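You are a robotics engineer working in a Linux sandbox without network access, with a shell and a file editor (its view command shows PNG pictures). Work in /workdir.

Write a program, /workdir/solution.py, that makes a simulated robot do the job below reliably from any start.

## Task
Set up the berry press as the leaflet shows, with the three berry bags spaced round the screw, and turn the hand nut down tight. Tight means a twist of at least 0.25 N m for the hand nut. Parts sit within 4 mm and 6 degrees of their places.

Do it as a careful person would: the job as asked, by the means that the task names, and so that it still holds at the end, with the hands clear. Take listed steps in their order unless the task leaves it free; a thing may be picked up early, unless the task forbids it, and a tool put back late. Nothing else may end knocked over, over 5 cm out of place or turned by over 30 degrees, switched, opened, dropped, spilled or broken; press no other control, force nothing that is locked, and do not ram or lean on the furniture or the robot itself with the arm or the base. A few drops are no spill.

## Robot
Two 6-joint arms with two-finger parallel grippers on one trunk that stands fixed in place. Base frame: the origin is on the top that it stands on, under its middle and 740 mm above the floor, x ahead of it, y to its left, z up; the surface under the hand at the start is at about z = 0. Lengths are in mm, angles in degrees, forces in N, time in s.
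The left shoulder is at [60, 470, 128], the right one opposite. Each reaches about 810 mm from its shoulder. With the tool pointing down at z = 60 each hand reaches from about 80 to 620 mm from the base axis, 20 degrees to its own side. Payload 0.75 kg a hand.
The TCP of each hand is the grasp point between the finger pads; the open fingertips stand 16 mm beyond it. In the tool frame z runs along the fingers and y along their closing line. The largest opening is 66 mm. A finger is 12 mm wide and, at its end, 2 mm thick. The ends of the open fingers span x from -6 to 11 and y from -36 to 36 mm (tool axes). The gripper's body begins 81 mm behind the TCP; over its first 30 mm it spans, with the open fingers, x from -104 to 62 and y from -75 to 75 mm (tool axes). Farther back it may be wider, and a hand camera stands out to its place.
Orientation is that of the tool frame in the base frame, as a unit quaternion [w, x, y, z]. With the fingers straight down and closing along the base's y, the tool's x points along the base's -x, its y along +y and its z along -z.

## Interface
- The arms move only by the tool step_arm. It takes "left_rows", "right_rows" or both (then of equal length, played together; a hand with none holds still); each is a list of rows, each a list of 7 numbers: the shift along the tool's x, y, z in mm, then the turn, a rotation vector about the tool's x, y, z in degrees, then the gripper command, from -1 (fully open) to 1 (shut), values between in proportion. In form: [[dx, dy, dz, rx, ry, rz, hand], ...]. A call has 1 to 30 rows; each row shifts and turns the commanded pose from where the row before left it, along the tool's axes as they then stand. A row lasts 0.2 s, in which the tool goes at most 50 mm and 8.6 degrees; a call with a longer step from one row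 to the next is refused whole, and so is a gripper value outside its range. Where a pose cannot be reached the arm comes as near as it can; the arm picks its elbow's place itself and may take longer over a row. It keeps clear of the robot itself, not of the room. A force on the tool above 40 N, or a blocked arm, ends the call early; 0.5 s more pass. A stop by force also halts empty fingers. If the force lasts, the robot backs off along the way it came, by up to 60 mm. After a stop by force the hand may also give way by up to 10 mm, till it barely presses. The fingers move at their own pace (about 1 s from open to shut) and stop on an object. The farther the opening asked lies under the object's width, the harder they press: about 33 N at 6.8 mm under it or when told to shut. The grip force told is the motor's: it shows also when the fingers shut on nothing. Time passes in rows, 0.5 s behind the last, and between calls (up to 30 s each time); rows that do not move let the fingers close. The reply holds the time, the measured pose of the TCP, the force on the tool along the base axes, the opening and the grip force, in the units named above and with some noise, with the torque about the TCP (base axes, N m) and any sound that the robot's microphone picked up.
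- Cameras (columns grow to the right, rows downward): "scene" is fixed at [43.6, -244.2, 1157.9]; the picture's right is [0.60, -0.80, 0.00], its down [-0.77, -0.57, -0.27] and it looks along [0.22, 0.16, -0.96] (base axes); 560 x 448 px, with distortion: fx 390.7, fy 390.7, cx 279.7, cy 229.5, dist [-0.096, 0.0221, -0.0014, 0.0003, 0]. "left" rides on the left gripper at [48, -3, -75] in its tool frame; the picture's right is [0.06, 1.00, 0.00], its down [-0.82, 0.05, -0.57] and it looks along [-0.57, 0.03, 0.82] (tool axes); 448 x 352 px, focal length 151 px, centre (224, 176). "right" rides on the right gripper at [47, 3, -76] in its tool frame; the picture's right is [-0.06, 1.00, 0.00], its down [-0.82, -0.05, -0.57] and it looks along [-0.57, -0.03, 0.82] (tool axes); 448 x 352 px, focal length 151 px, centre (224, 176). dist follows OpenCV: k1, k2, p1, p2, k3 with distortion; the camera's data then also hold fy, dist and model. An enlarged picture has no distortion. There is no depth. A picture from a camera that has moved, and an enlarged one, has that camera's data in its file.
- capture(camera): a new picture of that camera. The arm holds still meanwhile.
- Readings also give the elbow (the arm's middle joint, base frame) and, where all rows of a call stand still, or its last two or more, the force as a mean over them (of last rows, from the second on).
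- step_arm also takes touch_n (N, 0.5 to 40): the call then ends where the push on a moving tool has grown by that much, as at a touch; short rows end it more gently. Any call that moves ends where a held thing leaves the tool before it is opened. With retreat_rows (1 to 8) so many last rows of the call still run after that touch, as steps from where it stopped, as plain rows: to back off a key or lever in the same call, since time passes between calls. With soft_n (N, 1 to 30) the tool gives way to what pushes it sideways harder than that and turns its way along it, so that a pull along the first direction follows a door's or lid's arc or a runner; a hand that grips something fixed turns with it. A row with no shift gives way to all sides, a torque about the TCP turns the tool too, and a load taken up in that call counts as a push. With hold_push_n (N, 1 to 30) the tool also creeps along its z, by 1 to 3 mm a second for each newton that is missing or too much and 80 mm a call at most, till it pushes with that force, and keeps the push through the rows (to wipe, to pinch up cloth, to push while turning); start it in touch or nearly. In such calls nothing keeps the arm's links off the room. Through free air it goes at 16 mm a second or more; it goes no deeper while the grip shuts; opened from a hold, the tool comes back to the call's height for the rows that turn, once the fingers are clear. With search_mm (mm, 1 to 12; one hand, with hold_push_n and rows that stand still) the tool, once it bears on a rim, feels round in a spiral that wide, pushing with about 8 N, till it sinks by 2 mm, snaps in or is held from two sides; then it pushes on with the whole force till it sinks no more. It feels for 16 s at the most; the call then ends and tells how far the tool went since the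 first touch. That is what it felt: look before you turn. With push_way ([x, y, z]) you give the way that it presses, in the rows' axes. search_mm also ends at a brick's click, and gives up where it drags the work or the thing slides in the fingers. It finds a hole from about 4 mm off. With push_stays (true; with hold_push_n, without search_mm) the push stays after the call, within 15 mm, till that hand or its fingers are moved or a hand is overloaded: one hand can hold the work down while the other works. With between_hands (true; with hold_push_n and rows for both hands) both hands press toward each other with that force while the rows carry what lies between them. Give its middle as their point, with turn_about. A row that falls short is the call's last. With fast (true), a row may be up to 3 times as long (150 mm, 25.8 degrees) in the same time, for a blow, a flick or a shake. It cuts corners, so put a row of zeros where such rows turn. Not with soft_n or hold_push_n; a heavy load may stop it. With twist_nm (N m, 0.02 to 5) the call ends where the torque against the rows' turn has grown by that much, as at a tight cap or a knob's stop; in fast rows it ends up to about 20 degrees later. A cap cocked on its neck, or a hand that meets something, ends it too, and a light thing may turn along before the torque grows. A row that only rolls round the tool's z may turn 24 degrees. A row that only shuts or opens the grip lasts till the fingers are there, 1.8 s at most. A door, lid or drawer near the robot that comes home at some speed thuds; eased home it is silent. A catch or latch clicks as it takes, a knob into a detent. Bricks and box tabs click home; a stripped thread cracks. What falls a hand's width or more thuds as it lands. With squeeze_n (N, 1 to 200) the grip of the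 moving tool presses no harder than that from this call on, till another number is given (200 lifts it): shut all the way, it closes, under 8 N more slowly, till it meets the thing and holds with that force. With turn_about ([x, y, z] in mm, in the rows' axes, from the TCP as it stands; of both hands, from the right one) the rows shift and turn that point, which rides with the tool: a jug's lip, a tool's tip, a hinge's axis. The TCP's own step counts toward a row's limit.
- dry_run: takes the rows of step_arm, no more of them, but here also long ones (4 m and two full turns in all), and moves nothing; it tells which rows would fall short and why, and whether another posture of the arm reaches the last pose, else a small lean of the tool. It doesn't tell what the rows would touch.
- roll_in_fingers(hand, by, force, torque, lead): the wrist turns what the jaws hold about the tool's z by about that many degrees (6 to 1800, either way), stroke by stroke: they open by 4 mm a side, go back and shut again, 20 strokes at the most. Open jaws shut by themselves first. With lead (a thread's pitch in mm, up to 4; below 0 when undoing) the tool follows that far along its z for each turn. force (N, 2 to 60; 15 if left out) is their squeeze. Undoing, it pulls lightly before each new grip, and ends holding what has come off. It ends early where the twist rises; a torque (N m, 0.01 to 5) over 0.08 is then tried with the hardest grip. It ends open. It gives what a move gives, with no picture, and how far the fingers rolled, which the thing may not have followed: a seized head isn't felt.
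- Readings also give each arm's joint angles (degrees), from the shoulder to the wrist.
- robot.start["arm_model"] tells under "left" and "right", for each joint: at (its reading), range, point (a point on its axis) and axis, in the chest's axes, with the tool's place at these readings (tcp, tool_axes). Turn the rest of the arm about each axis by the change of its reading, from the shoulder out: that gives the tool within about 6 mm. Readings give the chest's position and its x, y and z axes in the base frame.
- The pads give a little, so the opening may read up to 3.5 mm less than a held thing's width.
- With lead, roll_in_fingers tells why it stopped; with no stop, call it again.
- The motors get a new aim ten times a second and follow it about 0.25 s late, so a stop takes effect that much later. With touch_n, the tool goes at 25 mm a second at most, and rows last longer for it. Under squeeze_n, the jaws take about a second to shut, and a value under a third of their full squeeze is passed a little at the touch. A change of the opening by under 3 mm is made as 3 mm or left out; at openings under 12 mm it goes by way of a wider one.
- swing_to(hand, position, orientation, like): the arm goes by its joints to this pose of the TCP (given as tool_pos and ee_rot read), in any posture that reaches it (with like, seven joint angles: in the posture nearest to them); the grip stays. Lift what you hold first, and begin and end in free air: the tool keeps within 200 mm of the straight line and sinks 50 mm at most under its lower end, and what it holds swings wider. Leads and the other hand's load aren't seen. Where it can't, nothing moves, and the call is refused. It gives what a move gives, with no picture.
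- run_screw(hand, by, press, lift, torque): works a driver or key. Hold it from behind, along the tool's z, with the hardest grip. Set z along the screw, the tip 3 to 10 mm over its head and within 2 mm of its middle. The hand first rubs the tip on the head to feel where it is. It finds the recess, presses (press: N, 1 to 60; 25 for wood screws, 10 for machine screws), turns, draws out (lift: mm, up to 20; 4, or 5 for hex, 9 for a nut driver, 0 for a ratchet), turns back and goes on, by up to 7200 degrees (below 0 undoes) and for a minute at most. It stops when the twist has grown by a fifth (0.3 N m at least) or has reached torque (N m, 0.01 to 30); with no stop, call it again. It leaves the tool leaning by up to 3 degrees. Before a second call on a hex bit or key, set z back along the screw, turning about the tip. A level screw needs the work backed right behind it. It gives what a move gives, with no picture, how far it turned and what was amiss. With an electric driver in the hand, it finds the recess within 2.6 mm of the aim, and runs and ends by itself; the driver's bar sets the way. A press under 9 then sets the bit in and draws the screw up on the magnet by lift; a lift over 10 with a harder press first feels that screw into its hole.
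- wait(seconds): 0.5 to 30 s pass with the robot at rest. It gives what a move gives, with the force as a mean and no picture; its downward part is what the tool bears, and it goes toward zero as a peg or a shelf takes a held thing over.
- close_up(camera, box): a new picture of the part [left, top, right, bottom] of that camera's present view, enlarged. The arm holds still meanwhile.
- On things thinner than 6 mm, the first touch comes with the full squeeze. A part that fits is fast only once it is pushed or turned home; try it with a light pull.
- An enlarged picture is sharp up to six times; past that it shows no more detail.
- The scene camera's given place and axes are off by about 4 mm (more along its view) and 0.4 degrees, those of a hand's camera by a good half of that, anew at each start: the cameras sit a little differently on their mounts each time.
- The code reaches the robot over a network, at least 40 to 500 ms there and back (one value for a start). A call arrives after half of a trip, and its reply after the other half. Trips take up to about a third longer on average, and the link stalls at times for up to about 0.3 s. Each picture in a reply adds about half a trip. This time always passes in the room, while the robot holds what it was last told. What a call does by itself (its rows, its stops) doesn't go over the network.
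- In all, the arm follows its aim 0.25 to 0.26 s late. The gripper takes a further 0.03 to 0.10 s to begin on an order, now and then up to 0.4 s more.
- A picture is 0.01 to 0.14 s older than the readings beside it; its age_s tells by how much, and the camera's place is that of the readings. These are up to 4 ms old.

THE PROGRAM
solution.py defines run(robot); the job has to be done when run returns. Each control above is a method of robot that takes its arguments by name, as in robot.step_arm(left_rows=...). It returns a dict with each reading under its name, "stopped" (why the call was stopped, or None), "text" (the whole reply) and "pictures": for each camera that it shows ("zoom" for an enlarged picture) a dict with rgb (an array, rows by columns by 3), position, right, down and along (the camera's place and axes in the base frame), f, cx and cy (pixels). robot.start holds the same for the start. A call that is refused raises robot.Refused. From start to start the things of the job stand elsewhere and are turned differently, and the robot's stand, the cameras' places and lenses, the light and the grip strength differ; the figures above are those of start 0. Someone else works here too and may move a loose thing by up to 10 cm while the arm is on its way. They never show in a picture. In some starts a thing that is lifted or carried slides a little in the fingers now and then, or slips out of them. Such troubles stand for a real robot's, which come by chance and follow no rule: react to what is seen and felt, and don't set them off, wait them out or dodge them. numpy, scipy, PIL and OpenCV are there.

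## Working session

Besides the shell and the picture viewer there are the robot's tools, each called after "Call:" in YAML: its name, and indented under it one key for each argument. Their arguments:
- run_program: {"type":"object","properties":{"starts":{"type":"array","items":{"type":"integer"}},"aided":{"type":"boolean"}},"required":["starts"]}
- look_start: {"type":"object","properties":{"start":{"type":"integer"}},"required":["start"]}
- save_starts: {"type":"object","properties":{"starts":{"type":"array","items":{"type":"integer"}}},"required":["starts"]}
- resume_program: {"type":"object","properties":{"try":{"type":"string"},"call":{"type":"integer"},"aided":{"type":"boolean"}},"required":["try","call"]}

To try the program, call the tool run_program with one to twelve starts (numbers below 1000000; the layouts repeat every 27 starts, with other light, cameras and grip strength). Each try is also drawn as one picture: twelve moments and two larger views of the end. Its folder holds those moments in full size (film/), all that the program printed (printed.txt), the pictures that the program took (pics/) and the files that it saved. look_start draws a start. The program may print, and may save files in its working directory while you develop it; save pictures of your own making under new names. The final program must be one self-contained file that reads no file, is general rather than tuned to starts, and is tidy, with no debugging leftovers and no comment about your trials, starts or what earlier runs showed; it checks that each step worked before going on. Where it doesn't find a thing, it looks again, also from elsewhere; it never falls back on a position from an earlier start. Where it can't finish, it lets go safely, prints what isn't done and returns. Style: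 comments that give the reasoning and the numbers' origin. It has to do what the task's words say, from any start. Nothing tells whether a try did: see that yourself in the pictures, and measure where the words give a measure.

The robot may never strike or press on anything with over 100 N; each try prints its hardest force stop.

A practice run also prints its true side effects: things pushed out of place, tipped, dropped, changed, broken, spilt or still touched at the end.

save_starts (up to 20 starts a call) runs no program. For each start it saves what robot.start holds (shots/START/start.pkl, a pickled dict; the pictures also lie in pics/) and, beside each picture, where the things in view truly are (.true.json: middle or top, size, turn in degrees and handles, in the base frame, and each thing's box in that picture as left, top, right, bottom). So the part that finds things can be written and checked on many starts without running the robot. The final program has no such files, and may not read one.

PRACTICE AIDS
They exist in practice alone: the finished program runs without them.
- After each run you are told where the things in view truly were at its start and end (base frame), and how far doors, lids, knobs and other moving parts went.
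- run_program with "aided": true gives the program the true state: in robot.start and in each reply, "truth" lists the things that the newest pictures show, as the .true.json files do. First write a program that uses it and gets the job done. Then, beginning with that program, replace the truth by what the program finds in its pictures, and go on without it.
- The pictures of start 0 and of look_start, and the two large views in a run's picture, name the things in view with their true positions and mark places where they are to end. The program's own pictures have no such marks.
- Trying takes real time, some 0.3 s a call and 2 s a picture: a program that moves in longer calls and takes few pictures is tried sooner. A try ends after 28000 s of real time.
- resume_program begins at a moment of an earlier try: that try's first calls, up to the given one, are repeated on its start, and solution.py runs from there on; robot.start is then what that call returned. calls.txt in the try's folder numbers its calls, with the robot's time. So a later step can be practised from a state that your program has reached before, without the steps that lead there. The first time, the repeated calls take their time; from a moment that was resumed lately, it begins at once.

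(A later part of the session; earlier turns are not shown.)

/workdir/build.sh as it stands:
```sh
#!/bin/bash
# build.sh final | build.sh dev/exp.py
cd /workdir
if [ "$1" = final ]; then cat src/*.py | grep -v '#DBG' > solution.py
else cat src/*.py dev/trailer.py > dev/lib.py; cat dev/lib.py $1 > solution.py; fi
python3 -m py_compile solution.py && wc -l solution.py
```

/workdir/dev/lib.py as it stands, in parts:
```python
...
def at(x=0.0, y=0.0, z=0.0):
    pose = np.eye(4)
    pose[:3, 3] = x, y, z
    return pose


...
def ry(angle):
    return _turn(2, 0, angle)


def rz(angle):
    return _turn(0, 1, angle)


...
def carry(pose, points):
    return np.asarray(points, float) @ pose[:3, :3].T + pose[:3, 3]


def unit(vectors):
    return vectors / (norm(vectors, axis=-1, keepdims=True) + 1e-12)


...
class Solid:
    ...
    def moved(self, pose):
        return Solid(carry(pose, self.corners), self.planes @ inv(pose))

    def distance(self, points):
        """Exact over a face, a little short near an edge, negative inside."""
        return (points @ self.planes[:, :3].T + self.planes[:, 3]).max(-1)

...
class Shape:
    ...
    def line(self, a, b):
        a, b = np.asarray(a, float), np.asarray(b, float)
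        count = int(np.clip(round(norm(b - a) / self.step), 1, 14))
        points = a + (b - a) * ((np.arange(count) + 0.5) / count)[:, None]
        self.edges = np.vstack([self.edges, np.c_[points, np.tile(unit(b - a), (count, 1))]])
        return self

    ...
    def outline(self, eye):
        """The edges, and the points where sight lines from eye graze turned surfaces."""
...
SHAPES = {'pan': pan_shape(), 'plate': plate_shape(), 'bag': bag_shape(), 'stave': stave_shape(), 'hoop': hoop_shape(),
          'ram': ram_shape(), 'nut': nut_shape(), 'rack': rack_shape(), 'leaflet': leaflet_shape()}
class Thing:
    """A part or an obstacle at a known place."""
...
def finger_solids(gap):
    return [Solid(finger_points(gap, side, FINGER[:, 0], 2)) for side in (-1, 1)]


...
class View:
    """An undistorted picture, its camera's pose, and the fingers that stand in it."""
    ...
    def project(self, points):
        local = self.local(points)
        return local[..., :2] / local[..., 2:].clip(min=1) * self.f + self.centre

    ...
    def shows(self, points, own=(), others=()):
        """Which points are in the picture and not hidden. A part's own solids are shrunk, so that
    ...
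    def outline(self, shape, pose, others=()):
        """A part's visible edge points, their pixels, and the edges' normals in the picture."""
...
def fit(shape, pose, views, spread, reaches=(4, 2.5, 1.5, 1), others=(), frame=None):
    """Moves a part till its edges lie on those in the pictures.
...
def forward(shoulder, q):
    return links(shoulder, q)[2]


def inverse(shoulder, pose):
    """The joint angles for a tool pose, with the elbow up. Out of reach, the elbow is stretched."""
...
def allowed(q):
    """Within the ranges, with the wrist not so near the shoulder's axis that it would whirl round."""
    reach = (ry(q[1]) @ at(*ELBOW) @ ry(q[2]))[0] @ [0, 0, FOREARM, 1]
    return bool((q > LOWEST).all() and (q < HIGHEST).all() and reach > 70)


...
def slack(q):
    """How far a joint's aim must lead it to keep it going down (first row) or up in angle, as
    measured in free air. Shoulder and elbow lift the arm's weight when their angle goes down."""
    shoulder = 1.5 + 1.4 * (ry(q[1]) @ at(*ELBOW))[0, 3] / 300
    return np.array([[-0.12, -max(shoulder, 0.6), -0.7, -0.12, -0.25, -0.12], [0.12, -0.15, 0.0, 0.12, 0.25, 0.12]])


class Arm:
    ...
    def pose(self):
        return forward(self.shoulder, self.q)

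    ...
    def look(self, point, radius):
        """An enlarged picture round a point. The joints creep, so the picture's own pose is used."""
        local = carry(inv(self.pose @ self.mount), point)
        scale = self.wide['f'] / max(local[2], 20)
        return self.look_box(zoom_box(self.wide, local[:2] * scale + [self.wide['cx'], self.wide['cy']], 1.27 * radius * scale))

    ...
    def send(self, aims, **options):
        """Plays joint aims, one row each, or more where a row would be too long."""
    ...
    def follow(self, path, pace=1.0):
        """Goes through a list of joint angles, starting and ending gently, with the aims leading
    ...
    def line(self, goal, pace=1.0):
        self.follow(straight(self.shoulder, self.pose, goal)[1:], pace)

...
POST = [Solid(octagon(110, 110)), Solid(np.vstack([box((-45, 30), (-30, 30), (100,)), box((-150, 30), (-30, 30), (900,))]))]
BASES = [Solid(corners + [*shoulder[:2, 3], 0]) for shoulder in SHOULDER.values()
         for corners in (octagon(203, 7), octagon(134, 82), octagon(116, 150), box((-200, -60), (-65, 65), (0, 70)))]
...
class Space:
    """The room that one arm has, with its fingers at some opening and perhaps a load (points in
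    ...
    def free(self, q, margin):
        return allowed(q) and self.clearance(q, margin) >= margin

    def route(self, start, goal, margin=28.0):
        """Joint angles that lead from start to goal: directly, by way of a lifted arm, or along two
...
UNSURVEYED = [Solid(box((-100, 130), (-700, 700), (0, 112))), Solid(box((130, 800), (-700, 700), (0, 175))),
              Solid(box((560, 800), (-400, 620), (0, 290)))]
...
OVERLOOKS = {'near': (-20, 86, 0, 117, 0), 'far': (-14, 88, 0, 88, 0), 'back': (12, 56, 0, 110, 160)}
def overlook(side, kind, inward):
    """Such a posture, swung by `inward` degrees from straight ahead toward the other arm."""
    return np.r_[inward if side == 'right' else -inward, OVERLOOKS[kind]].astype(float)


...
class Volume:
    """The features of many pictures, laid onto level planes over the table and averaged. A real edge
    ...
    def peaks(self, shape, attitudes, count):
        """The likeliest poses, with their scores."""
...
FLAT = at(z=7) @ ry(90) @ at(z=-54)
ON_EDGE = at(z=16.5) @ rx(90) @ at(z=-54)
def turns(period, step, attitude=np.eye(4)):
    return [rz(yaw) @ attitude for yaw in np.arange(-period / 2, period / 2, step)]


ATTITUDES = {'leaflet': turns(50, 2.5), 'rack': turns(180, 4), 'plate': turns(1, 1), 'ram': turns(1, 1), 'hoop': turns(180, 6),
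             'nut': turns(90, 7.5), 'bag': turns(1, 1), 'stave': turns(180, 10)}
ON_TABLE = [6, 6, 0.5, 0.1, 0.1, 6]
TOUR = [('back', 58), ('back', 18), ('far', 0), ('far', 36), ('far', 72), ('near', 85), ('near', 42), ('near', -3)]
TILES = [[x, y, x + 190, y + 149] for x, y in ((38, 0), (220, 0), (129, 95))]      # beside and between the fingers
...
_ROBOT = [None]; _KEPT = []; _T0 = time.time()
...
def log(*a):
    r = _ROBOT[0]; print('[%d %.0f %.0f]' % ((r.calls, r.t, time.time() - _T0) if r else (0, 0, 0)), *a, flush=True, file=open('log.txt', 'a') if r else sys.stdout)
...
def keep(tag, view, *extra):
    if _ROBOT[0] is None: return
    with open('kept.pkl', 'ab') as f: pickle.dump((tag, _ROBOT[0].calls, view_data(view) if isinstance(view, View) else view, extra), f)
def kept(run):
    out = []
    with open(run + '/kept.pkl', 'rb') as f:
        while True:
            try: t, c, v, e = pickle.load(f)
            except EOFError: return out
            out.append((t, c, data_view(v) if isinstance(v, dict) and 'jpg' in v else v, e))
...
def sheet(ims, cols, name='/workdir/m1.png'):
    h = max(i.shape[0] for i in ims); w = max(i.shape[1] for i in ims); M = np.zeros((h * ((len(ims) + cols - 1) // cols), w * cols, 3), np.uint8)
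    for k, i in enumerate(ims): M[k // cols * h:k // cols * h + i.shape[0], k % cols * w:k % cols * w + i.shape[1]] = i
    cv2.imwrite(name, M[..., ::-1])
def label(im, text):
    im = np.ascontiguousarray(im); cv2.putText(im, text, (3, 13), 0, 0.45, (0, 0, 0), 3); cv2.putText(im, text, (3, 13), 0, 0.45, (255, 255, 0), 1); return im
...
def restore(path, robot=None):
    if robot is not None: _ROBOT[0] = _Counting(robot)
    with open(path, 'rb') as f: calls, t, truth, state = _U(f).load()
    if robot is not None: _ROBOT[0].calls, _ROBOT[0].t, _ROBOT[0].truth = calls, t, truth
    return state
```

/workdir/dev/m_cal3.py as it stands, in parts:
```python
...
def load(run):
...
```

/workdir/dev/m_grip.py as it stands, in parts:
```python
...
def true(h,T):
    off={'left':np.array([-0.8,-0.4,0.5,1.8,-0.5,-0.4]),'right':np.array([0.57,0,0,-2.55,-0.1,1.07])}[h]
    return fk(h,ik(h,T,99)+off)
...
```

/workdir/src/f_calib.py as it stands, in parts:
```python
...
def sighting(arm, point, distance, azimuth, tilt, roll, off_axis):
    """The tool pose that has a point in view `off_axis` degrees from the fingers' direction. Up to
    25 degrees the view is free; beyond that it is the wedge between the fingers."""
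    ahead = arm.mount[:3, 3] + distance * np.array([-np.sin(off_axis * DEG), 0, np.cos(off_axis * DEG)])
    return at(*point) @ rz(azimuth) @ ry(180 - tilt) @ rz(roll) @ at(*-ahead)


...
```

```bash
cd /workdir; cat > dev/t_sur.py <<'E'
from lib import *
import sys
def best_views(V,shape,pose,others,n=5):
    c=[(len(v.outline(shape,pose,others)[0])*v.f/norm(pose[:3,3]-v.pose[:3,3]),i) for i,v in enumerate(V)]
    return [V[i] for s,i in sorted(c)[::-1][:n] if s>5]
def solids_of(things): return [s for t in things for s in t.solids]
def collides(thing,solids):
    points=carry(thing.pose,thing.shape.edges[:,:3]); inside=np.zeros(len(points),bool)
    for s in solids: inside|=s.distance(points)<-1
    return inside.mean()>0.04
for run in sys.argv[1:]:
    K=kept('../runs/'+run); pan,T2,T=K[-1][3]; V=[v for t,c,v,e in K if t=='survey']; t0=time.time()
    things=[Thing('pan',pan)]; print('==',run)
    vol=Volume(V,solids_of(things)+POST+BASES)
    names={'plate':'drain plate','bag':'berry bag'}
    for kind,att in list(ATTITUDES.items())[:-1]:
        P=vol.peaks(SHAPES[kind],att,8); n={'bag':3}.get(kind,1); out=[]
        tr=np.array([t['centre'] for t in T+T2 if t['name']==names.get(kind,kind)] or [[0,0,0]])
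        for s,p in P:
            known=solids_of(things)+POST+BASES
            if kind!='leaflet' and (collides(Thing(kind,p),known) or p[1,3]<-600): continue
            vs=best_views(V,SHAPES[kind],p,known); p2,share,m=fit(SHAPES[kind],p,vs,ON_TABLE,(3,2,1.5),known)
            out.append('%.2f/%.2f/%.0f'%(s,share,norm(tr[:,:2]-p2[:2,3],axis=1).min())+(str(p2[:2,3].round()) if n==1 and len(out)==0 else ''))
            if len(out)<=n: things.append(Thing(kind,p2))
            else: break
        print(kind,*out,end=' | ')
    print()
    known=solids_of(things)+POST+BASES
    vol=Volume(V,known); tr=np.array([t['centre'] for t in T+T2 if t['name']=='stave'])
    for name,att,n in (('up',ATTITUDES['stave'],16),('flat',turns(360,7.5,FLAT),6),('edge',turns(360,7.5,ON_EDGE),6)):
        out=[]
        for s,p in vol.peaks(SHAPES['stave'],att,n):
            known=solids_of(things)+POST+BASES
            if collides(Thing('stave',p),known) or p[1,3]<-600: continue
            vs=best_views(V,SHAPES['stave'],p,known); p2,share,m=fit(SHAPES['stave'],p,vs,ON_TABLE,(3,2,1.5),known)
            c=carry(p2,[0,0,54]); off=norm(tr-c,axis=1).min()
            out.append('%s%.0f/%.0f'%('*' if off<15 else '',s*1000,share*100))
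            if off<15: things.append(Thing('stave',p2))
        print('  ',name,*out)
    print('  %.0f s'%(time.time()-t0))
E
cd dev; python3 t_sur.py 020_start{0,2,7,11} > /tmp/a.txt & python3 t_sur.py 020_start{12,13,1,3} 013_start8 > /tmp/b.txt; wait; cat /tmp/a.txt /tmp/b.txt; grep -h rms ../runs/020*/log.txt | cut -c1-70
```

```text
== 020_start0
leaflet 1.18/0.65/549[545.  69.] 0.73/0.30/560 | rack 0.35/0.97/401[365. 165.] 0.25/0.31/386 | plate 0.54/0.85/14[ 557. -403.] 0.12/0.23/381 | ram 0.24/0.70/13[ 395. -301.] 0.16/0.39/181 | hoop 0.11/0.70/14[ 245. -503.] 0.07/0.27/542 | nut 0.18/0.64/338[ 214. -262.] 0.10/0.41/689 | bag 1.57/0.35/10 1.51/0.37/171 1.43/0.56/10 0.18/0.24/374 | 
   up *158/81 *148/83 *142/81 *142/80 *141/80 *139/80 *124/80 *115/81 *110/83 *100/83 81/42 81/32 80/45 80/42 79/28 77/28
   flat 97/27 95/25 94/41 94/40 94/33 93/29
   edge 97/37 88/30 87/54 86/27 85/37 83/22
  18 s
== 020_start2
leaflet 1.18/0.67/566[553. 123.] 0.69/0.10/535 | rack 0.31/0.98/459[371. 270.] 0.23/0.19/438 | plate 0.58/0.94/1[ 585. -324.] 0.10/0.17/418 | ram 0.29/0.92/471[ 435. -182.] 0.16/0.40/667 | hoop 0.12/0.77/1[ 225. -327.] 0.08/0.35/18 | nut 0.18/0.82/251[ 219. -123.] 0.10/0.44/668 | bag 1.71/0.52/1 1.62/0.48/3 1.59/0.40/5 0.23/0.46/365 | 
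   up *192/82 *161/87 *145/91 *130/84 *130/89 *130/87 *110/89 95/31 *92/24 90/36 86/24 84/22 84/32 83/31
   flat 109/43 98/20 97/33 94/23 94/22
   edge 131/30 116/29 115/62 *106/79 97/38 92/26
  18 s
== 020_start7
leaflet 1.20/0.67/508[485. 151.] 0.87/0.23/479 | rack 0.31/0.95/387[317. 222.] 0.22/0.24/411 | plate 0.60/0.91/3[ 416. -404.] 0.24/0.32/245 | ram 0.27/0.87/545[ 511. -189.] 0.15/0.31/579 | hoop 0.11/0.80/1[ 106. -291.] 0.08/0.27/719 | nut 0.17/0.80/142[  84. -114.] 0.10/0.31/580 | bag 1.65/0.51/3 1.63/0.36/1 1.51/0.50/6 0.52/0.19/507 | 
   up *164/74 *157/79 *142/86 *142/83 *140/82 *133/82 *116/81 *107/58 *104/87 103/33 101/34 94/27 94/37 93/32 *91/42 90/37
   flat *151/84 132/46 113/37 109/43 108/36 106/48
   edge 120/39 113/34 110/34 109/27 102/31 102/24
  18 s
== 020_start11
leaflet 1.11/0.47/550[542.  95.] 0.79/0.23/551 | rack 0.34/0.99/455[369. 266.] 0.25/0.23/434 | plate 0.54/0.95/7[ 482. -467.] 0.24/0.38/249 | ram 0.26/0.95/580[ 535. -223.] 0.14/0.36/669 | hoop 0.12/0.88/6[ 135. -285.] 0.09/0.33/12 | nut 0.14/0.84/388[ 346. -175.] 0.09/0.40/672 | bag 1.68/0.33/7 1.64/0.41/5 1.57/0.51/6 0.64/0.29/299 | 
   up *158/85 *156/82 *147/86 *140/83 *135/89 *123/83 *120/81 *101/83 88/16 87/20 *84/29 81/43
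   flat *118/54 *112/45 107/27 100/30 98/32 98/33
   edge 116/33 105/20 89/43 89/47 89/42
  17 s
== 020_start12
leaflet 1.22/0.61/598[544. 250.] 0.75/0.18/607 | rack 0.29/0.96/523[371. 369.] 0.23/0.31/498 | plate 0.52/0.87/1[ 626. -151.] 0.22/0.32/268 | ram 0.29/0.92/382[371. -90.] 0.10/0.37/644 | hoop 0.14/0.87/1[ 152. -269.] 0.09/0.38/16 | nut 0.19/0.86/156[156.   0.] 0.08/0.32/137 | bag 1.60/0.42/6 1.59/0.80/1 1.41/0.75/1 0.37/0.32/68 | 
   up *187/87 *177/84 *173/81 *168/85 *166/83 *157/87 *129/80 *128/59 *117/82 97/29 94/28 91/29 90/34 90/32 90/30
   flat 117/43 110/30 109/35 103/67 102/27 102/39
   edge 121/51 *105/72 97/30 93/47 92/34
  18 s
== 020_start13
leaflet 1.17/0.72/623[533. 322.] 0.82/0.27/552 | rack 0.33/0.91/520[368. 368.] 0.24/0.32/495 | plate 0.58/0.92/5[ 484. -218.] 0.15/0.37/201 | ram 0.26/0.88/555[554. -16.] 0.15/0.33/527 | hoop 0.12/0.74/5[ 186. -240.] | nut 0.18/0.86/126[124.  19.] 0.10/0.34/530 | bag 1.75/0.55/6 1.55/0.48/6 1.43/0.55/2 | 
   up *185/86 *159/75 *156/80 *144/70 *128/71 *118/64 *107/82 *99/82 95/24 95/27 88/35 88/30 83/31
   flat *121/82 *119/61 102/48 99/50 98/20 98/33
   edge 100/32 99/33 99/38 90/24
  18 s
== 020_start1
leaflet 1.17/0.83/562[531. 182.] 0.77/0.29/581 | rack 0.31/0.99/460[371. 272.] 0.22/0.21/483 | plate 0.55/0.93/6[ 459. -377.] 0.20/0.35/188 | ram 0.29/0.94/522[ 482. -198.] 0.16/0.38/593 | hoop 0.12/0.79/5[ 192. -246.] 0.09/0.33/20 | nut 0.18/0.79/142[126. -65.] 0.09/0.37/596 | bag 1.63/0.44/5 1.54/0.74/1 1.38/0.47/3 | 
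   up *185/81 *178/81 *167/87 *160/82 *157/84 *148/78 *145/78 *123/85 *96/81 94/29 92/34 91/42 88/46 83/28
   flat 115/45 102/35 102/37 101/28
   edge 128/41 112/23 102/24 92/48
  18 s
== 020_start3
leaflet 1.20/0.79/617[556. 268.] 0.83/0.15/581 | rack 0.29/0.94/524[370. 371.] 0.21/0.30/499 | plate 0.59/0.93/1[ 437. -202.] 0.15/0.40/202 | ram 0.25/0.96/541[539. -44.] 0.13/0.30/479 | hoop 0.11/0.71/1[ 224. -289.] 0.07/0.37/19 | nut 0.17/0.82/141[137. -31.] 0.10/0.34/482 | bag 1.70/0.46/2 1.56/0.56/4 1.47/0.49/4 0.25/0.41/198 | 
   up *163/91 *153/92 *151/94 *145/89 *141/93 *136/88 *126/91 *123/83 *121/85 90/23 79/36 77/41
   flat 105/55 103/26 102/36 102/44 101/17 98/32
   edge 96/39 94/44 86/37 85/29 83/41
  17 s
== 013_start8
leaflet 1.28/0.56/513[503. 104.] 0.71/0.10/519 | rack 0.28/0.81/452[318. 321.] 0.21/0.20/424 | plate 0.53/0.62/3[ 426. -334.] 0.21/0.28/167 | ram 0.26/0.73/452[ 416. -176.] 0.15/0.32/542 | hoop 0.13/0.74/2[ 132. -266.] 0.08/0.25/16 | nut 0.13/0.62/129[104.  76.] 0.09/0.26/543 | bag 1.65/0.32/5 1.62/0.48/4 1.49/0.34/5 0.64/0.30/305 | 
   up *167/72 *146/65 *130/53 *128/64 *124/58 *117/69 *113/58 *108/55 *104/62 86/29 79/27
   flat *149/56 111/34 110/36 106/44 105/34 104/32
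   edge 101/39 95/31 94/32 94/33 93/33 93/38
  13 s
[120 182 161] rms [0.42 0.47 0.44 0.07 0.1  0.11] [-0.76 -0.06 -0.13  
[119 146 131] rms [0.15 0.34 0.29 0.07 0.1  0.04] [ 0.1  -0.08 -0.21  
[120 152 137] rms [0.19 0.13 0.23 0.07 0.11 0.03] [  0.21   0.57   0. 
[121 199 172] rms [0.15 0.14 0.21 0.05 0.09 0.03] [-0.6   0.08  0.17  
[120 172 148] rms [0.16 0.15 0.24 0.08 0.07 0.03] [ -0.11  -0.07   0.1
[120 174 151] rms [0.12 0.13 0.2  0.05 0.05 0.02] [-0.07  0.04  0.11  
[121 156 134] rms [0.19 0.2  0.32 0.04 0.07 0.03] [-1.12  0.06  0.05  
[122 184 164] rms [0.16 0.24 0.3  0.08 0.07 0.03] [-0.2   0.06  0.03  
```

```bash
cd /workdir/dev; cat > t5.py <<'E'
from lib import *
import sys
def show(run,pts,n=6):
    K=kept('../runs/'+run); pan,T2,T=K[-1][3]; V=[v for t,c,v,e in K if t=='survey']; ims=[]
    for p in pts:
        p=np.array(p,float); c=[(norm(v.pose[:3,3]-p),i) for i,v in enumerate(V) if v.shows(p[None])[0]]
        print(run,p,len(c))
        c=sorted(c)[:n]; 
        for d,i in c:
            v=V[i]; u,w=v.project(p); h=100*v.f/d
            ims.append(label(cv2.warpAffine(v.rgb,np.array([[80/h,0,80-u*80/h],[0,80/h,80-w*80/h]]),(160,160),flags=cv2.INTER_CUBIC),'%d %d'%(i,d)))
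        ims+=[np.zeros((160,160,3),np.uint8)]*(n-len(c))
    return ims
sheet(show('020_start3',[(179,567,54)])+show('020_start11',[(140,280,30),(248,420,54)])+show('020_start2',[(230,335,20)]),6)
E
python3 t5.py
```

```text
020_start3 [179. 567.  54.] 2
020_start11 [140. 280.  30.] 7
020_start11 [248. 420.  54.] 5
020_start2 [230. 335.  20.] 7
```

View /workdir/m1.png

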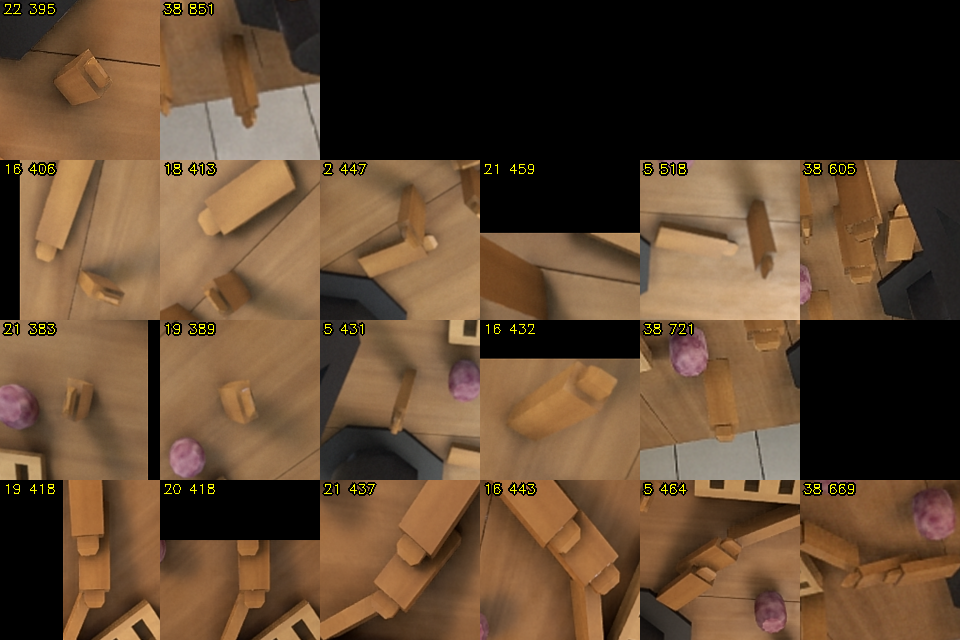

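```bash
cd /workdir/dev; cat > t6.py <<'E'
from lib import *
import glob,json
P=[]
for s in range(20):
    for f in glob.glob(f'/workdir/shots/{s}/pics/*.true.json'):
        T=json.load(open(f)); T=T if isinstance(T,list) else T.get('things',T)
        P+=[(t['name'],*t['centre']) for t in T]
for n in sorted({p[0] for p in P}):
    a=np.array([p[1:] for p in P if p[0]==n]); print(n,a.min(0),a.max(0))
arms,pan,_=restore('../runs/020_start3/ck_cal.pkl'); arm=arms[0]
G=np.array([(x,y,z) for x in range(-60,620,25) for y in range(0,640,25) for z in (10,90) if norm([x-60,y-470])>115 and norm([x,y])>80 and (x>100 or y<400)],float)
class F:pass
def cover(q):
    tool=forward(arm.shoulder,q); w=dict(arm.wide); v=View(w,tool@arm.mount,[s.moved(tool) for s in finger_solids(66)])
    px=v.project(G); ins=np.zeros(len(G),bool)
    for l,t,r,b in TILES: ins|=(px[:,0]>l+8)&(px[:,0]<r-8)&(px[:,1]>t+8)&(px[:,1]<b-8)
    d=v.pose[:3,3]-G
    return ins*v.shows(G,others=BASES+POST)*((unit(d)[:,2]-0.3).clip(0,.5)*2)*(400/norm(d,axis=1)).clip(max=1)
C={}
for kind in OVERLOOKS:
    for inward in range(-50,125,5):
        q=overlook('left',kind,inward); p=forward(arm.shoulder,q)[:3,3]
        if Space(arm,UNSURVEYED).free(q,30) and abs(p[1])<690: C[kind,inward]=cover(q)
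print(len(C))
def rep(T):
    c=sum(cover(overlook('left',*k)) for k in T); print(np.percentile(c,[1,5,20,50,90])); return c
rep(TOUR)
ch=[]
def cost(ch):
    c=sum(C[k] for k in ch); pen=sum(1 for a,b in itertools.combinations(ch,2) if a[0]==b[0] and abs(a[1]-b[1])<24)
    return (1/(c+.7)**2).mean()+pen
for i in range(12): ch.append(min(C,key=lambda k:cost(ch+[k])))
for r in range(3):
    for i in range(12): ch[i]=min(C,key=lambda k:cost(ch[:i]+ch[i+1:]+[k]))
print(sorted(ch)); c=rep(ch); print(G[np.argsort(c)[:12]].tolist())
E
python3 t6.py
```

```text
berry bag [-31. -98.  25.] [478. 574.  25.]
drain plate [ 417. -535.   10.] [ 626. -150.   10.]
hoop [  96. -525.    8.] [ 304. -234.    8.]
press pan [ 263. -124.   85.] [394. 100.  85.]
ram [ 407. -296.   28.] [ 435. -178.   28.]
stave [  19. -270.    7.] [548. 571.  54.]
86
[0.42 0.92 1.92 3.3  5.05]
[('back', -10), ('back', 20), ('back', 75), ('far', 5), ('far', 35), ('far', 60), ('near', -30), ('near', -5), ('near', 20), ('near', 45), ('near', 70), ('near', 95)]
[0.85 1.8  3.16 4.76 7.04]
[[615.0, 0.0, 90.0], [615.0, 25.0, 90.0], [590.0, 0.0, 90.0], [615.0, 50.0, 90.0], [565.0, 0.0, 90.0], [590.0, 25.0, 90.0], [540.0, 0.0, 90.0], [615.0, 75.0, 90.0], [565.0, 25.0, 90.0], [590.0, 50.0, 90.0], [615.0, 100.0, 90.0], [540.0, 25.0, 90.0]]
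```

```bash
cd /workdir; cat > dev/x_servo.py <<'E'


def run(robot):
    arms, pan, T = restore('/workdir/runs/020_start1/ck_cal.pkl', robot); robot = _ROBOT[0]
    arm = arms[0]; rng = np.random.default_rng(1); P = np.array([0, 0, 85.])
    for trial in range(6):
        while True:
            goal = at(rng.uniform(280, 400), rng.uniform(0, 120), 215) @ rz(rng.uniform(-180, 180)) @ ry(180 - rng.uniform(0, 25))
            if Space(arm, UNSURVEYED).free(inverse(arm.shoulder, goal), 10) and allowed(inverse(arm.shoulder, at(z=30) @ goal)): break
        qg = inverse(arm.shoulder, goal); log('goal', qg)
        err = lambda: carry(arm.pose, P) - carry(goal, P)
        arm.follow(Space(arm, UNSURVEYED).route(arm.q, inverse(arm.shoulder, at(z=30) @ goal)))
        arm.line(goal, 0.5); log(' first', arm.q - qg, err())
        # A: integrator
        for k in range(7):
            e = qg - arm.q; down, up = slack(qg); want = np.where(e > 0, up, down) + e; lead = arm.aim + arm.offset - arm.q
            lead = np.where(abs(e) < 0.08, lead, np.where(e > 0, np.maximum(want, lead + 0.5 * e), np.minimum(want, lead + 0.5 * e)))
            arm.send([arm.q + lead - arm.offset]); log(' A', arm.q - qg, err(), lead)
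        # B: strokes
        back = np.array([1.0, -2.5, 1.5, 1.5, 2, 1.5]); down, up = slack(qg); aim = qg + np.where(back < 0, up, down) - arm.offset
        for k in range(6):
            arm.send([aim + back, aim + back, aim + back * 0.5, aim]); log(' B', arm.q - qg, err())
            aim = aim + 0.8 * (qg - arm.q)
        arm.reply = robot.wait(seconds=2); log(' wait', arm.q - qg, err())
E
./build.sh dev/x_servo.py
```

```text
1038 solution.py
```

Call:
resume_program:
  try: "020_start1"
  call: 119
  aided: true

```text
start 1: the program ran to its end; ended at 269 s after 96 calls; force stops 0; side effects: none; picture: runs/021_start1/film.png
truly, at the start (base frame, mm): press pan middle [339.0, 1.0, 85.0], turned -90.0 degrees; drain plate middle [453.0, -380.0, 10.0], turned -4.0 degrees; berry bag middle [462.0, 475.0, 25.0], turned 123.0 degrees; berry bag middle [258.0, 254.0, 25.0], turned -110.0 degrees; berry bag middle [73.0, 215.0, 25.0], turned -111.0 degrees; stave middle [376.0, 441.0, 54.0], turned 160.0 degrees; stave middle [168.0, 190.0, 54.0], turned -101.0 degrees; stave middle [489.0, 361.0, 54.0], turned -84.0 degrees; stave middle [166.0, 142.0, 54.0], turned -2.0 degrees; stave middle [140.0, 84.0, 54.0], turned -53.0 degrees; stave middle [239.0, 472.0, 54.0], turned -155.0 degrees; stave middle [136.0, 257.0, 54.0], turned 125.0 degrees; stave middle [469.0, 270.0, 54.0], turned 30.0 degrees; stave middle [249.0, 182.0, 54.0], turned 44.0 degrees; stave middle [69.0, 161.0, 54.0], turned -74.0 degrees; hoop middle [187.0, -246.0, 8.0], turned -137.0 degrees
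truly, at the end (base frame, mm): press pan middle [339.0, 1.0, 85.0], turned -90.0 degrees; drain plate middle [453.0, -380.0, 10.0], turned -4.0 degrees; berry bag middle [462.0, 475.0, 25.0], turned 123.0 degrees; berry bag middle [258.0, 254.0, 25.0], turned -110.0 degrees; berry bag middle [73.0, 215.0, 25.0], turned -111.0 degrees; stave middle [376.0, 441.0, 54.0], turned 160.0 degrees; stave middle [168.0, 190.0, 54.0], turned -101.0 degrees; stave middle [489.0, 361.0, 54.0], turned -84.0 degrees; stave middle [166.0, 142.0, 54.0], turned -2.0 degrees; stave middle [140.0, 84.0, 54.0], turned -53.0 degrees; stave middle [239.0, 472.0, 54.0], turned -155.0 degrees; stave middle [136.0, 257.0, 54.0], turned 125.0 degrees; stave middle [469.0, 270.0, 54.0], turned 30.0 degrees; stave middle [249.0, 182.0, 54.0], turned 44.0 degrees; stave middle [69.0, 161.0, 54.0], turned -74.0 degrees; hoop middle [187.0, -246.0, 8.0], turned -137.0 degrees
```

```bash
cd /workdir; cut -d']' -f2- runs/021*/log.txt | sed 's/  */ /g'
```

```text
 goal [-41.72 15.71 74.43 -23.59 88.25 86.81]
 first [-0.17 0.1 -0.11 0.09 0.03 -0.04] [-0.56 -0.67 -0.37]
 A [-0.17 0.06 0.05 0.09 -0.36 -0.08] [ 0.34 -1.45 -0.88] [ 0.29 -2.3 0.17 -0.26 -0.28 0.16]
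 A [ 0.12 -0.11 0.41 -0.13 -0.32 0.25] [ 0.2 0.32 -1.05] [ 0.37 -2.26 0. -0.31 0.61 0.2 ]
 A [-0.01 -0.05 0.42 -0.03 -0. -0.04] [-1.57 1.15 -1.79] [-0.24 -0.04 -1.11 0.25 0.73 -0.37]
 A [ 0. 0.19 0.11 -0.03 0.07 -0.06] [-0.67 0.46 -1.99] [-0.11 -0.1 -1.33 0.15 0.41 -0.08]
 A [-0.02 0.21 -0.06 -0.02 0.19 -0.14] [-0.66 0.26 -1.3 ] [-0.12 -2.33 -1.08 0.15 0.34 -0.06]
 A [-0.18 0.2 -0.61 0.42 0.23 -0.29] [ 1.33 -0.49 0.84] [-0.1 -2.47 -0.9 0.14 -0.44 0.26]
 A [-0.01 -0.12 -0.07 0.11 -0.24 0.14] [ 1.39 -0.65 1.1 ] [ 0.3 -2.55 0.61 -0.54 -0.6 0.56]
 B [-0.08 0.07 0.21 0.38 -0.14 -0.13] [ 0.42 1.1 -2.42]
 B [ 0.08 0.18 -0.2 -0.14 0.17 -0.13] [ 0.17 -0.17 -0.05]
 B [-0.01 0.23 -0.33 0.03 0.04 -0.06] [ 1.02 -0.86 -0.15]
 B [-0.06 -0.21 0.2 -0.02 -0.11 0.21] [-0.77 -0.06 0.58]
 B [-0. -0.17 0.38 0.03 -0. -0.08] [-1.25 1.27 -0.73]
 B [-0.01 0.03 0.07 0.03 -0.13 0.03] [ 0.31 -0.16 -0.64]
 wait [-0.08 0.11 -0.14 0.1 -0.22 -0.16] [ 1.08 -1.16 -0.29]
 goal [-54.24 11.02 78.68 -3.15 79.28 16.91]
 first [-0.02 0.28 -0.3 0.12 0.11 0.17] [ 0.92 -0.5 -0.55]
 A [-0.04 0.18 -0.15 0.16 -0.05 0.16] [ 0.96 -0.51 -0.53] [-0.18 -2.46 0.46 -0.24 -0.42 -0.29]
 A [-0.02 0.21 -0.22 -0.19 0.09 -0.29] [-0.55 -1.18 -0.44] [-0.16 -2.45 0.37 -0.36 -0.25 -0.35]
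 A [-0.16 -0.03 0.09 0.13 -0.23 -0.12] [-0.17 -0.94 -0.09] [-0.18 -2.59 0.55 0.31 -0.44 0.41]
 A [-0.01 -0.22 0.11 0.06 0.06 0.02] [-0.32 0.77 1.08] [ 0.28 -2.34 -0.79 -0.25 0.48 0.3 ]
 A [ 0.04 0.16 -0.1 -0.2 0.29 0.09] [-1.08 0.34 -0.9 ] [ 0.13 0.07 -0.86 -0.18 0.19 0.16]
 A [ 0.04 0.23 -0.12 0.2 0.22 -0.26] [ 0.82 1.17 -1.4 ] [ 0.08 -2.2 0.1 0.32 -0.54 -0.21]
 A [ 0.06 0.14 -0.01 0.12 0.06 -0.23] [ 0.74 0.83 -1.17] [ 0.08 -2.39 0.18 -0.32 -0.59 0.38]
 B [ 0.04 0.12 0.08 0.07 -0.26 -0.16] [ 1.1 -0.33 -1.22]
 B [-0.09 0.03 0.21 0.1 0.06 -0.22] [-1. 0.91 -1.59]
 B [-0.01 0.08 -0.14 0.09 -0.1 0.03] [ 1.01 -0.73 0.3 ]
 B [ 0.16 0.19 -0.31 -0.33 0.44 0.22] [-0.6 0.31 0.01]
 B [-0.17 0.04 0.03 0.32 -0.07 -0.16] [ 0.2 -0.06 -0.53]
 B [ 0.15 -0.18 0.21 -0.08 -0.12 0.12] [0.46 0.83 0.29]
 wait [ 0.09 -0.14 0.11 -0.15 -0.19 0.16] [ 0.28 -0.3 0.72]
 goal [-59.08 21.77 62.34 -4.7 91.31 47.39]
 first [-0.03 0.72 -1.1 -0.24 0.8 -0.24] [-0.78 -1.52 -0.2 ]
 A [-0.07 0.15 -0.21 0.04 -0.08 -0.2 ] [ 0.29 -1.33 -0.1 ] [-0.06 -3.36 1.66 0.36 -1.45 0.48]
 A [-0.09 -0.15 0.25 0.04 -0.34 0.06] [-0.24 -0.77 0.01] [-0.02 -2.87 0.87 0.08 -0.57 0.54]
 A [-0.07 0.21 -0.09 0.11 0.1 0.06] [-0.1 0.09 -1.42] [ 0.21 -0. -0.95 0.08 0.59 0.28]
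 A [ 0.12 0.21 -0.07 -0.12 -0.14 0.25] [ 0.89 -0.68 -1.3 ] [ 0.19 -2.49 0.09 -0.23 -0.35 0.28]
 A [ 0.15 0.14 -0.04 -0.14 0.24 0.16] [ 0.01 1.14 -1.01] [-0.24 -2.59 0.07 0.24 0.39 -0.37]
 A [-0.02 0. -0.11 0.03 -0.13 0.11] [ 0.55 -0.96 0.61] [-0.34 -2.59 0.04 0.32 -0.49 -0.37]
 A [-0.12 -0.11 0.13 0.17 -0.16 -0.39] [-0.05 -0.24 0.2 ] [-0.17 -2.45 0.16 0.16 0.38 -0.36]
 B [ 0. 0.76 -0.55 -0. 0.23 -0.22] [ 0.69 -1.13 -3.52]
 B [-0.09 -0.05 -0.05 0.01 0.21 0.08] [-1.04 0.36 0.6 ]
 B [-0.07 -0.32 0.67 0.15 -0.47 -0.15] [-0.18 0.66 -0.9 ]
 B [ 0.14 0.16 -0.27 -0.11 0.21 -0.02] [0.62 0.16 0.1 ]
 B [-0.04 -0.3 0.52 0.01 -0.31 0.43] [-0.68 0.49 -0.19]
 B [-0.01 -0.06 0.08 0.03 -0.03 -0.23] [-0.01 0.22 0.1 ]
 wait [-0.07 0.23 -0.41 -0.07 0.04 -0.3 ] [ 0.06 -1.82 0.41]
 goal [-62.38 25.75 59.23 20.76 81.51 -57.69]
 first [-0.06 0.44 -0.47 -0.13 0.3 0.29] [-0.72 -1.11 -1.8 ]
 A [-0.1 0.13 -0.04 -0.12 -0.05 -0.41] [-1.05 -1.25 -1.13] [-0.01 -3.02 0.7 0.32 -0.71 -0.56]
 A [-0.06 0.09 -0.02 -0.13 -0.05 -0.37] [-0.86 -0.94 -0.93] [ 0.22 -2.77 0.28 0.36 -0.35 0.53]
 A [ 0.08 -0.07 0.23 -0.12 -0.34 0.3 ] [ 0.37 -0.44 -0.58] [ 0.18 -2.78 0.25 0.43 -0.35 0.68]
 A [-0.17 -0.09 0.12 0.31 0.25 -0.2 ] [-0.79 1.22 0.36] [-0.2 -2.62 -0.93 0.49 0.59 -0.42]
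 A [ 0. 0.4 -0.22 -0.33 0.17 -0.16] [-1.21 -0.82 -3.23] [ 0.29 -0.06 -0.88 -0.43 -0.5 0.32]
 A [-0.04 0.29 0.02 -0.11 -0.24 -0.07] [-0.27 -1.49 -2.83] [ 0.12 -2.76 0.22 0.45 -0.51 0.36]
 A [-0.01 -0.02 0.29 -0.14 0.19 0.04] [-1.55 1.53 -2.15] [ 0.16 -2.79 -0.02 0.28 0.49 0.27]
 B [-0.06 0.49 -0.34 -0.13 0.56 0.2 ] [-1.39 0.55 -3.3 ]
 B [ 0.02 0.1 0.06 -0.07 -0.02 0.06] [-0.17 0.08 -1.43]
 B [-0.02 -0.12 0.26 0.11 -0.19 -0.13] [ 0.17 0.22 -0.08]
 B [ 0.05 -0.17 0.21 -0.11 -0.24 -0.16] [-0.01 -0.26 0.33]
 B [-0.02 0.25 -0.38 0.19 0.24 0.1 ] [ 0.87 -0.07 0.13]
 B [ 0.13 -0.23 0.35 -0.28 -0.3 0.12] [-0.21 0.09 -0.16]
 wait [ 0.06 -0.11 0.11 -0.25 -0.41 -0.05] [ 0.07 -1.63 0.41]
 goal [-51.54 29.95 49.06 6.52 97.98 -65.31]
 first [ 0.15 0.5 -0.65 -0.32 0.27 0.41] [ 0.57 -1.05 -1.21]
 A [ 0.06 -0.02 0.17 -0.07 -0.29 -0.16] [ 0.62 -0.43 -0.75] [-0.27 -3.19 0.97 0.54 -0.66 -0.73]
 A [ 0.01 -0.11 -0.23 0.07 0.41 -0.25] [-0.43 1.12 2.18] [-0.18 -2.67 -0.87 0.29 0.54 0.28]
 A [-0.03 -0.15 0.63 0.17 -0.65 0.23] [ 0.95 -0.17 -1.79] [-0.13 -0.04 0.23 0.15 -0.66 0.49]
 A [-0.03 0.18 0.52 -0.21 -0.19 -0.28] [-1.72 0.06 -4.47] [-0.09 0.08 -1.33 -0.29 0.9 -0.35]
 A [-0.04 0.08 0.06 0.03 0.09 -0.23] [-0.6 0.35 -1.02] [-0.09 -2.62 -1.49 0.33 0.53 0.4 ]
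 A [-0.04 0.1 -0.79 -0.07 0.14 0.15] [ 1.01 -2.32 3.35] [-0.08 -2.52 -1.02 0.09 -0.34 0.46]
 A [-0.07 0.09 -0.39 0.06 -0.06 0.1 ] [ 0.88 -1.69 1.38] [-0.08 -2.58 0.79 0.19 -0.46 -0.27]
 B [ 0.01 0.27 0.2 -0.12 -0.04 0.02] [-0.76 0.16 -3.55]
 B [ 0.03 0.06 0.26 0.11 -0.17 0.07] [ 0.45 0.65 -1.81]
 B [-0.01 0.02 -0.14 0.03 -0.07 0.03] [ 0.59 -0.73 0.67]
 B [ 0.13 0.3 -0.57 -0.14 0.45 -0.05] [0.32 0.27 0.23]
 B [-0.05 0.01 0.01 -0.09 0.02 -0.25] [-0.76 -0.48 -0.15]
 B [-0.02 -0.24 0.35 0.04 -0.06 0.26] [-0.62 0.86 0.28]
 wait [-0.09 -0.07 0.07 0.08 -0.11 0.2 ] [-0.12 -0.49 0.29]
 goal [-57.48 11.79 76.92 2.72 89.83 -63.24]
 first [-0.14 0.14 -0.17 0. -0.23 -0.07] [ 0.22 -2.23 -0.1 ]
 A [-0.01 0.1 -0.12 -0.13 -0.02 -0.16] [-0.24 -0.96 -0.11] [ 0.26 -2.27 0.26 -0.07 0.48 -0.05]
 A [ 0.08 0.04 0. -0.08 0.02 -0.07] [ 0.14 0.21 -0.3 ] [ 0.13 -2.27 0.26 0.25 0.27 0.28]
 A [-0.07 -0.04 0.14 0.18 -0.06 -0.01] [ 0.09 0.48 -0.36] [-0.2 -2.21 0.14 0.2 0.23 0.19]
 A [-0.04 -0.09 0.14 -0.23 -0.03 -0.08] [-1.51 -0.37 -0.11] [-0.05 -2.14 -0.84 -0.3 0.31 0.13]
 A [-0.03 0.04 0.05 -0.17 0.03 -0.07] [-1.12 -0.3 -0.6 ] [-0.08 -0.06 -0.9 0.35 0.28 0.25]
 A [-0.03 0.07 0.01 -0.17 0.04 -0.07] [-1.02 -0.4 -0.6 ] [-0.09 -0.19 -0.82 0.38 0.22 0.24]
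 A [-0.07 0.08 -0.01 -0.13 -0.12 -0.11] [-0.64 -1.17 -0.61] [-0.09 -0.22 -0.78 0.47 0.21 0.23]
 B [-0.07 0.22 0.03 0.04 0.01 -0.12] [-0.35 -0.06 -1.77]
 B [ 0.06 -0.04 0.27 -0.18 -0.12 -0.1 ] [-0.73 0.4 -1.21]
 B [-0.12 0.11 -0.22 0.27 0.09 0.18] [ 0.77 -0.32 0.45]
 B [ 0.15 -0.14 0.16 -0.26 -0.26 -0.01] [ 0.14 -0.5 0.17]
 B [-0.01 0.34 -0.39 0.1 0.4 -0.16] [ 0.34 0.32 -0.46]
 B [-0.05 0.01 -0.16 0.11 0.09 0.26] [ 0.39 -0.2 0.82]
 wait [-0.1 0.06 -0.28 0.09 -0.1 0.2 ] [ 0.78 -1.73 1.11]
```

```bash
cd /workdir; cat > dev/x_leaf.py <<'E'


def run(robot):
    arms, pan, T = restore('/workdir/runs/020_start1/ck_cal.pkl', robot); robot = _ROBOT[0]
    arm = arms[0]; L = at(531, 182, 0) @ ry(30)
    space = Space(arm, UNSURVEYED)
    for k, (y, z) in enumerate([(-52, 190), (-155, 190), (155, 70), (-155, 70), (52, 190)]):
        p = carry(L, [0, y, z]); best = None
        for d in (170, 200, 240, 280, 330):
            for az in range(-60, 61, 15):
                for tilt in range(20, 80, 10):
                    q = inverse(arm.shoulder, sighting(arm, p, d, az, tilt, 0, 10))
                    c = d / 100 + abs(az) / 30 + abs(tilt - 60) / 30
                    if (best is None or c < best[0]) and space.free(q, 20): best = c, q
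        arm.follow(space.route(arm.q, best[1])); v = arm.look(p, 70); keep('leaf', v, p)
E
./build.sh dev/x_leaf.py
```

```text
1029 solution.py
```

Call:
resume_program:
  try: "020_start1"
  call: 119
  aided: true

```text
start 1: the program ran to its end; ended at 160 s after 10 calls; force stops 0; side effects: none; picture: runs/022_start1/film.png
truly, at the start (base frame, mm): press pan middle [339.0, 1.0, 85.0], turned -90.0 degrees; drain plate middle [453.0, -380.0, 10.0], turned -4.0 degrees; berry bag middle [462.0, 475.0, 25.0], turned 123.0 degrees; berry bag middle [258.0, 254.0, 25.0], turned -110.0 degrees; berry bag middle [73.0, 215.0, 25.0], turned -111.0 degrees; stave middle [376.0, 441.0, 54.0], turned 160.0 degrees; stave middle [168.0, 190.0, 54.0], turned -101.0 degrees; stave middle [489.0, 361.0, 54.0], turned -84.0 degrees; stave middle [166.0, 142.0, 54.0], turned -2.0 degrees; stave middle [140.0, 84.0, 54.0], turned -53.0 degrees; stave middle [239.0, 472.0, 54.0], turned -155.0 degrees; stave middle [136.0, 257.0, 54.0], turned 125.0 degrees; stave middle [469.0, 270.0, 54.0], turned 30.0 degrees; stave middle [249.0, 182.0, 54.0], turned 44.0 degrees; stave middle [69.0, 161.0, 54.0], turned -74.0 degrees; hoop middle [187.0, -246.0, 8.0], turned -137.0 degrees
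truly, at the end (base frame, mm): press pan middle [339.0, 1.0, 85.0], turned -90.0 degrees; drain plate middle [453.0, -380.0, 10.0], turned -4.0 degrees; berry bag middle [462.0, 475.0, 25.0], turned 123.0 degrees; berry bag middle [258.0, 254.0, 25.0], turned -110.0 degrees; berry bag middle [73.0, 215.0, 25.0], turned -111.0 degrees; stave middle [376.0, 441.0, 54.0], turned 160.0 degrees; stave middle [168.0, 190.0, 54.0], turned -101.0 degrees; stave middle [489.0, 361.0, 54.0], turned -84.0 degrees; stave middle [166.0, 142.0, 54.0], turned -2.0 degrees; stave middle [140.0, 84.0, 54.0], turned -53.0 degrees; stave middle [239.0, 472.0, 54.0], turned -155.0 degrees; stave middle [136.0, 257.0, 54.0], turned 125.0 degrees; stave middle [469.0, 270.0, 54.0], turned 30.0 degrees; stave middle [249.0, 182.0, 54.0], turned 44.0 degrees; stave middle [69.0, 161.0, 54.0], turned -74.0 degrees; hoop middle [187.0, -246.0, 8.0], turned -137.0 degrees
```

```bash
cd /workdir/dev; python3 -c "
from lib import *
K=kept('../runs/022_start1'); sheet([v.rgb[::-1,::-1] for t,c,v,e in K][:4],2)"
```

```text
(no output)
```

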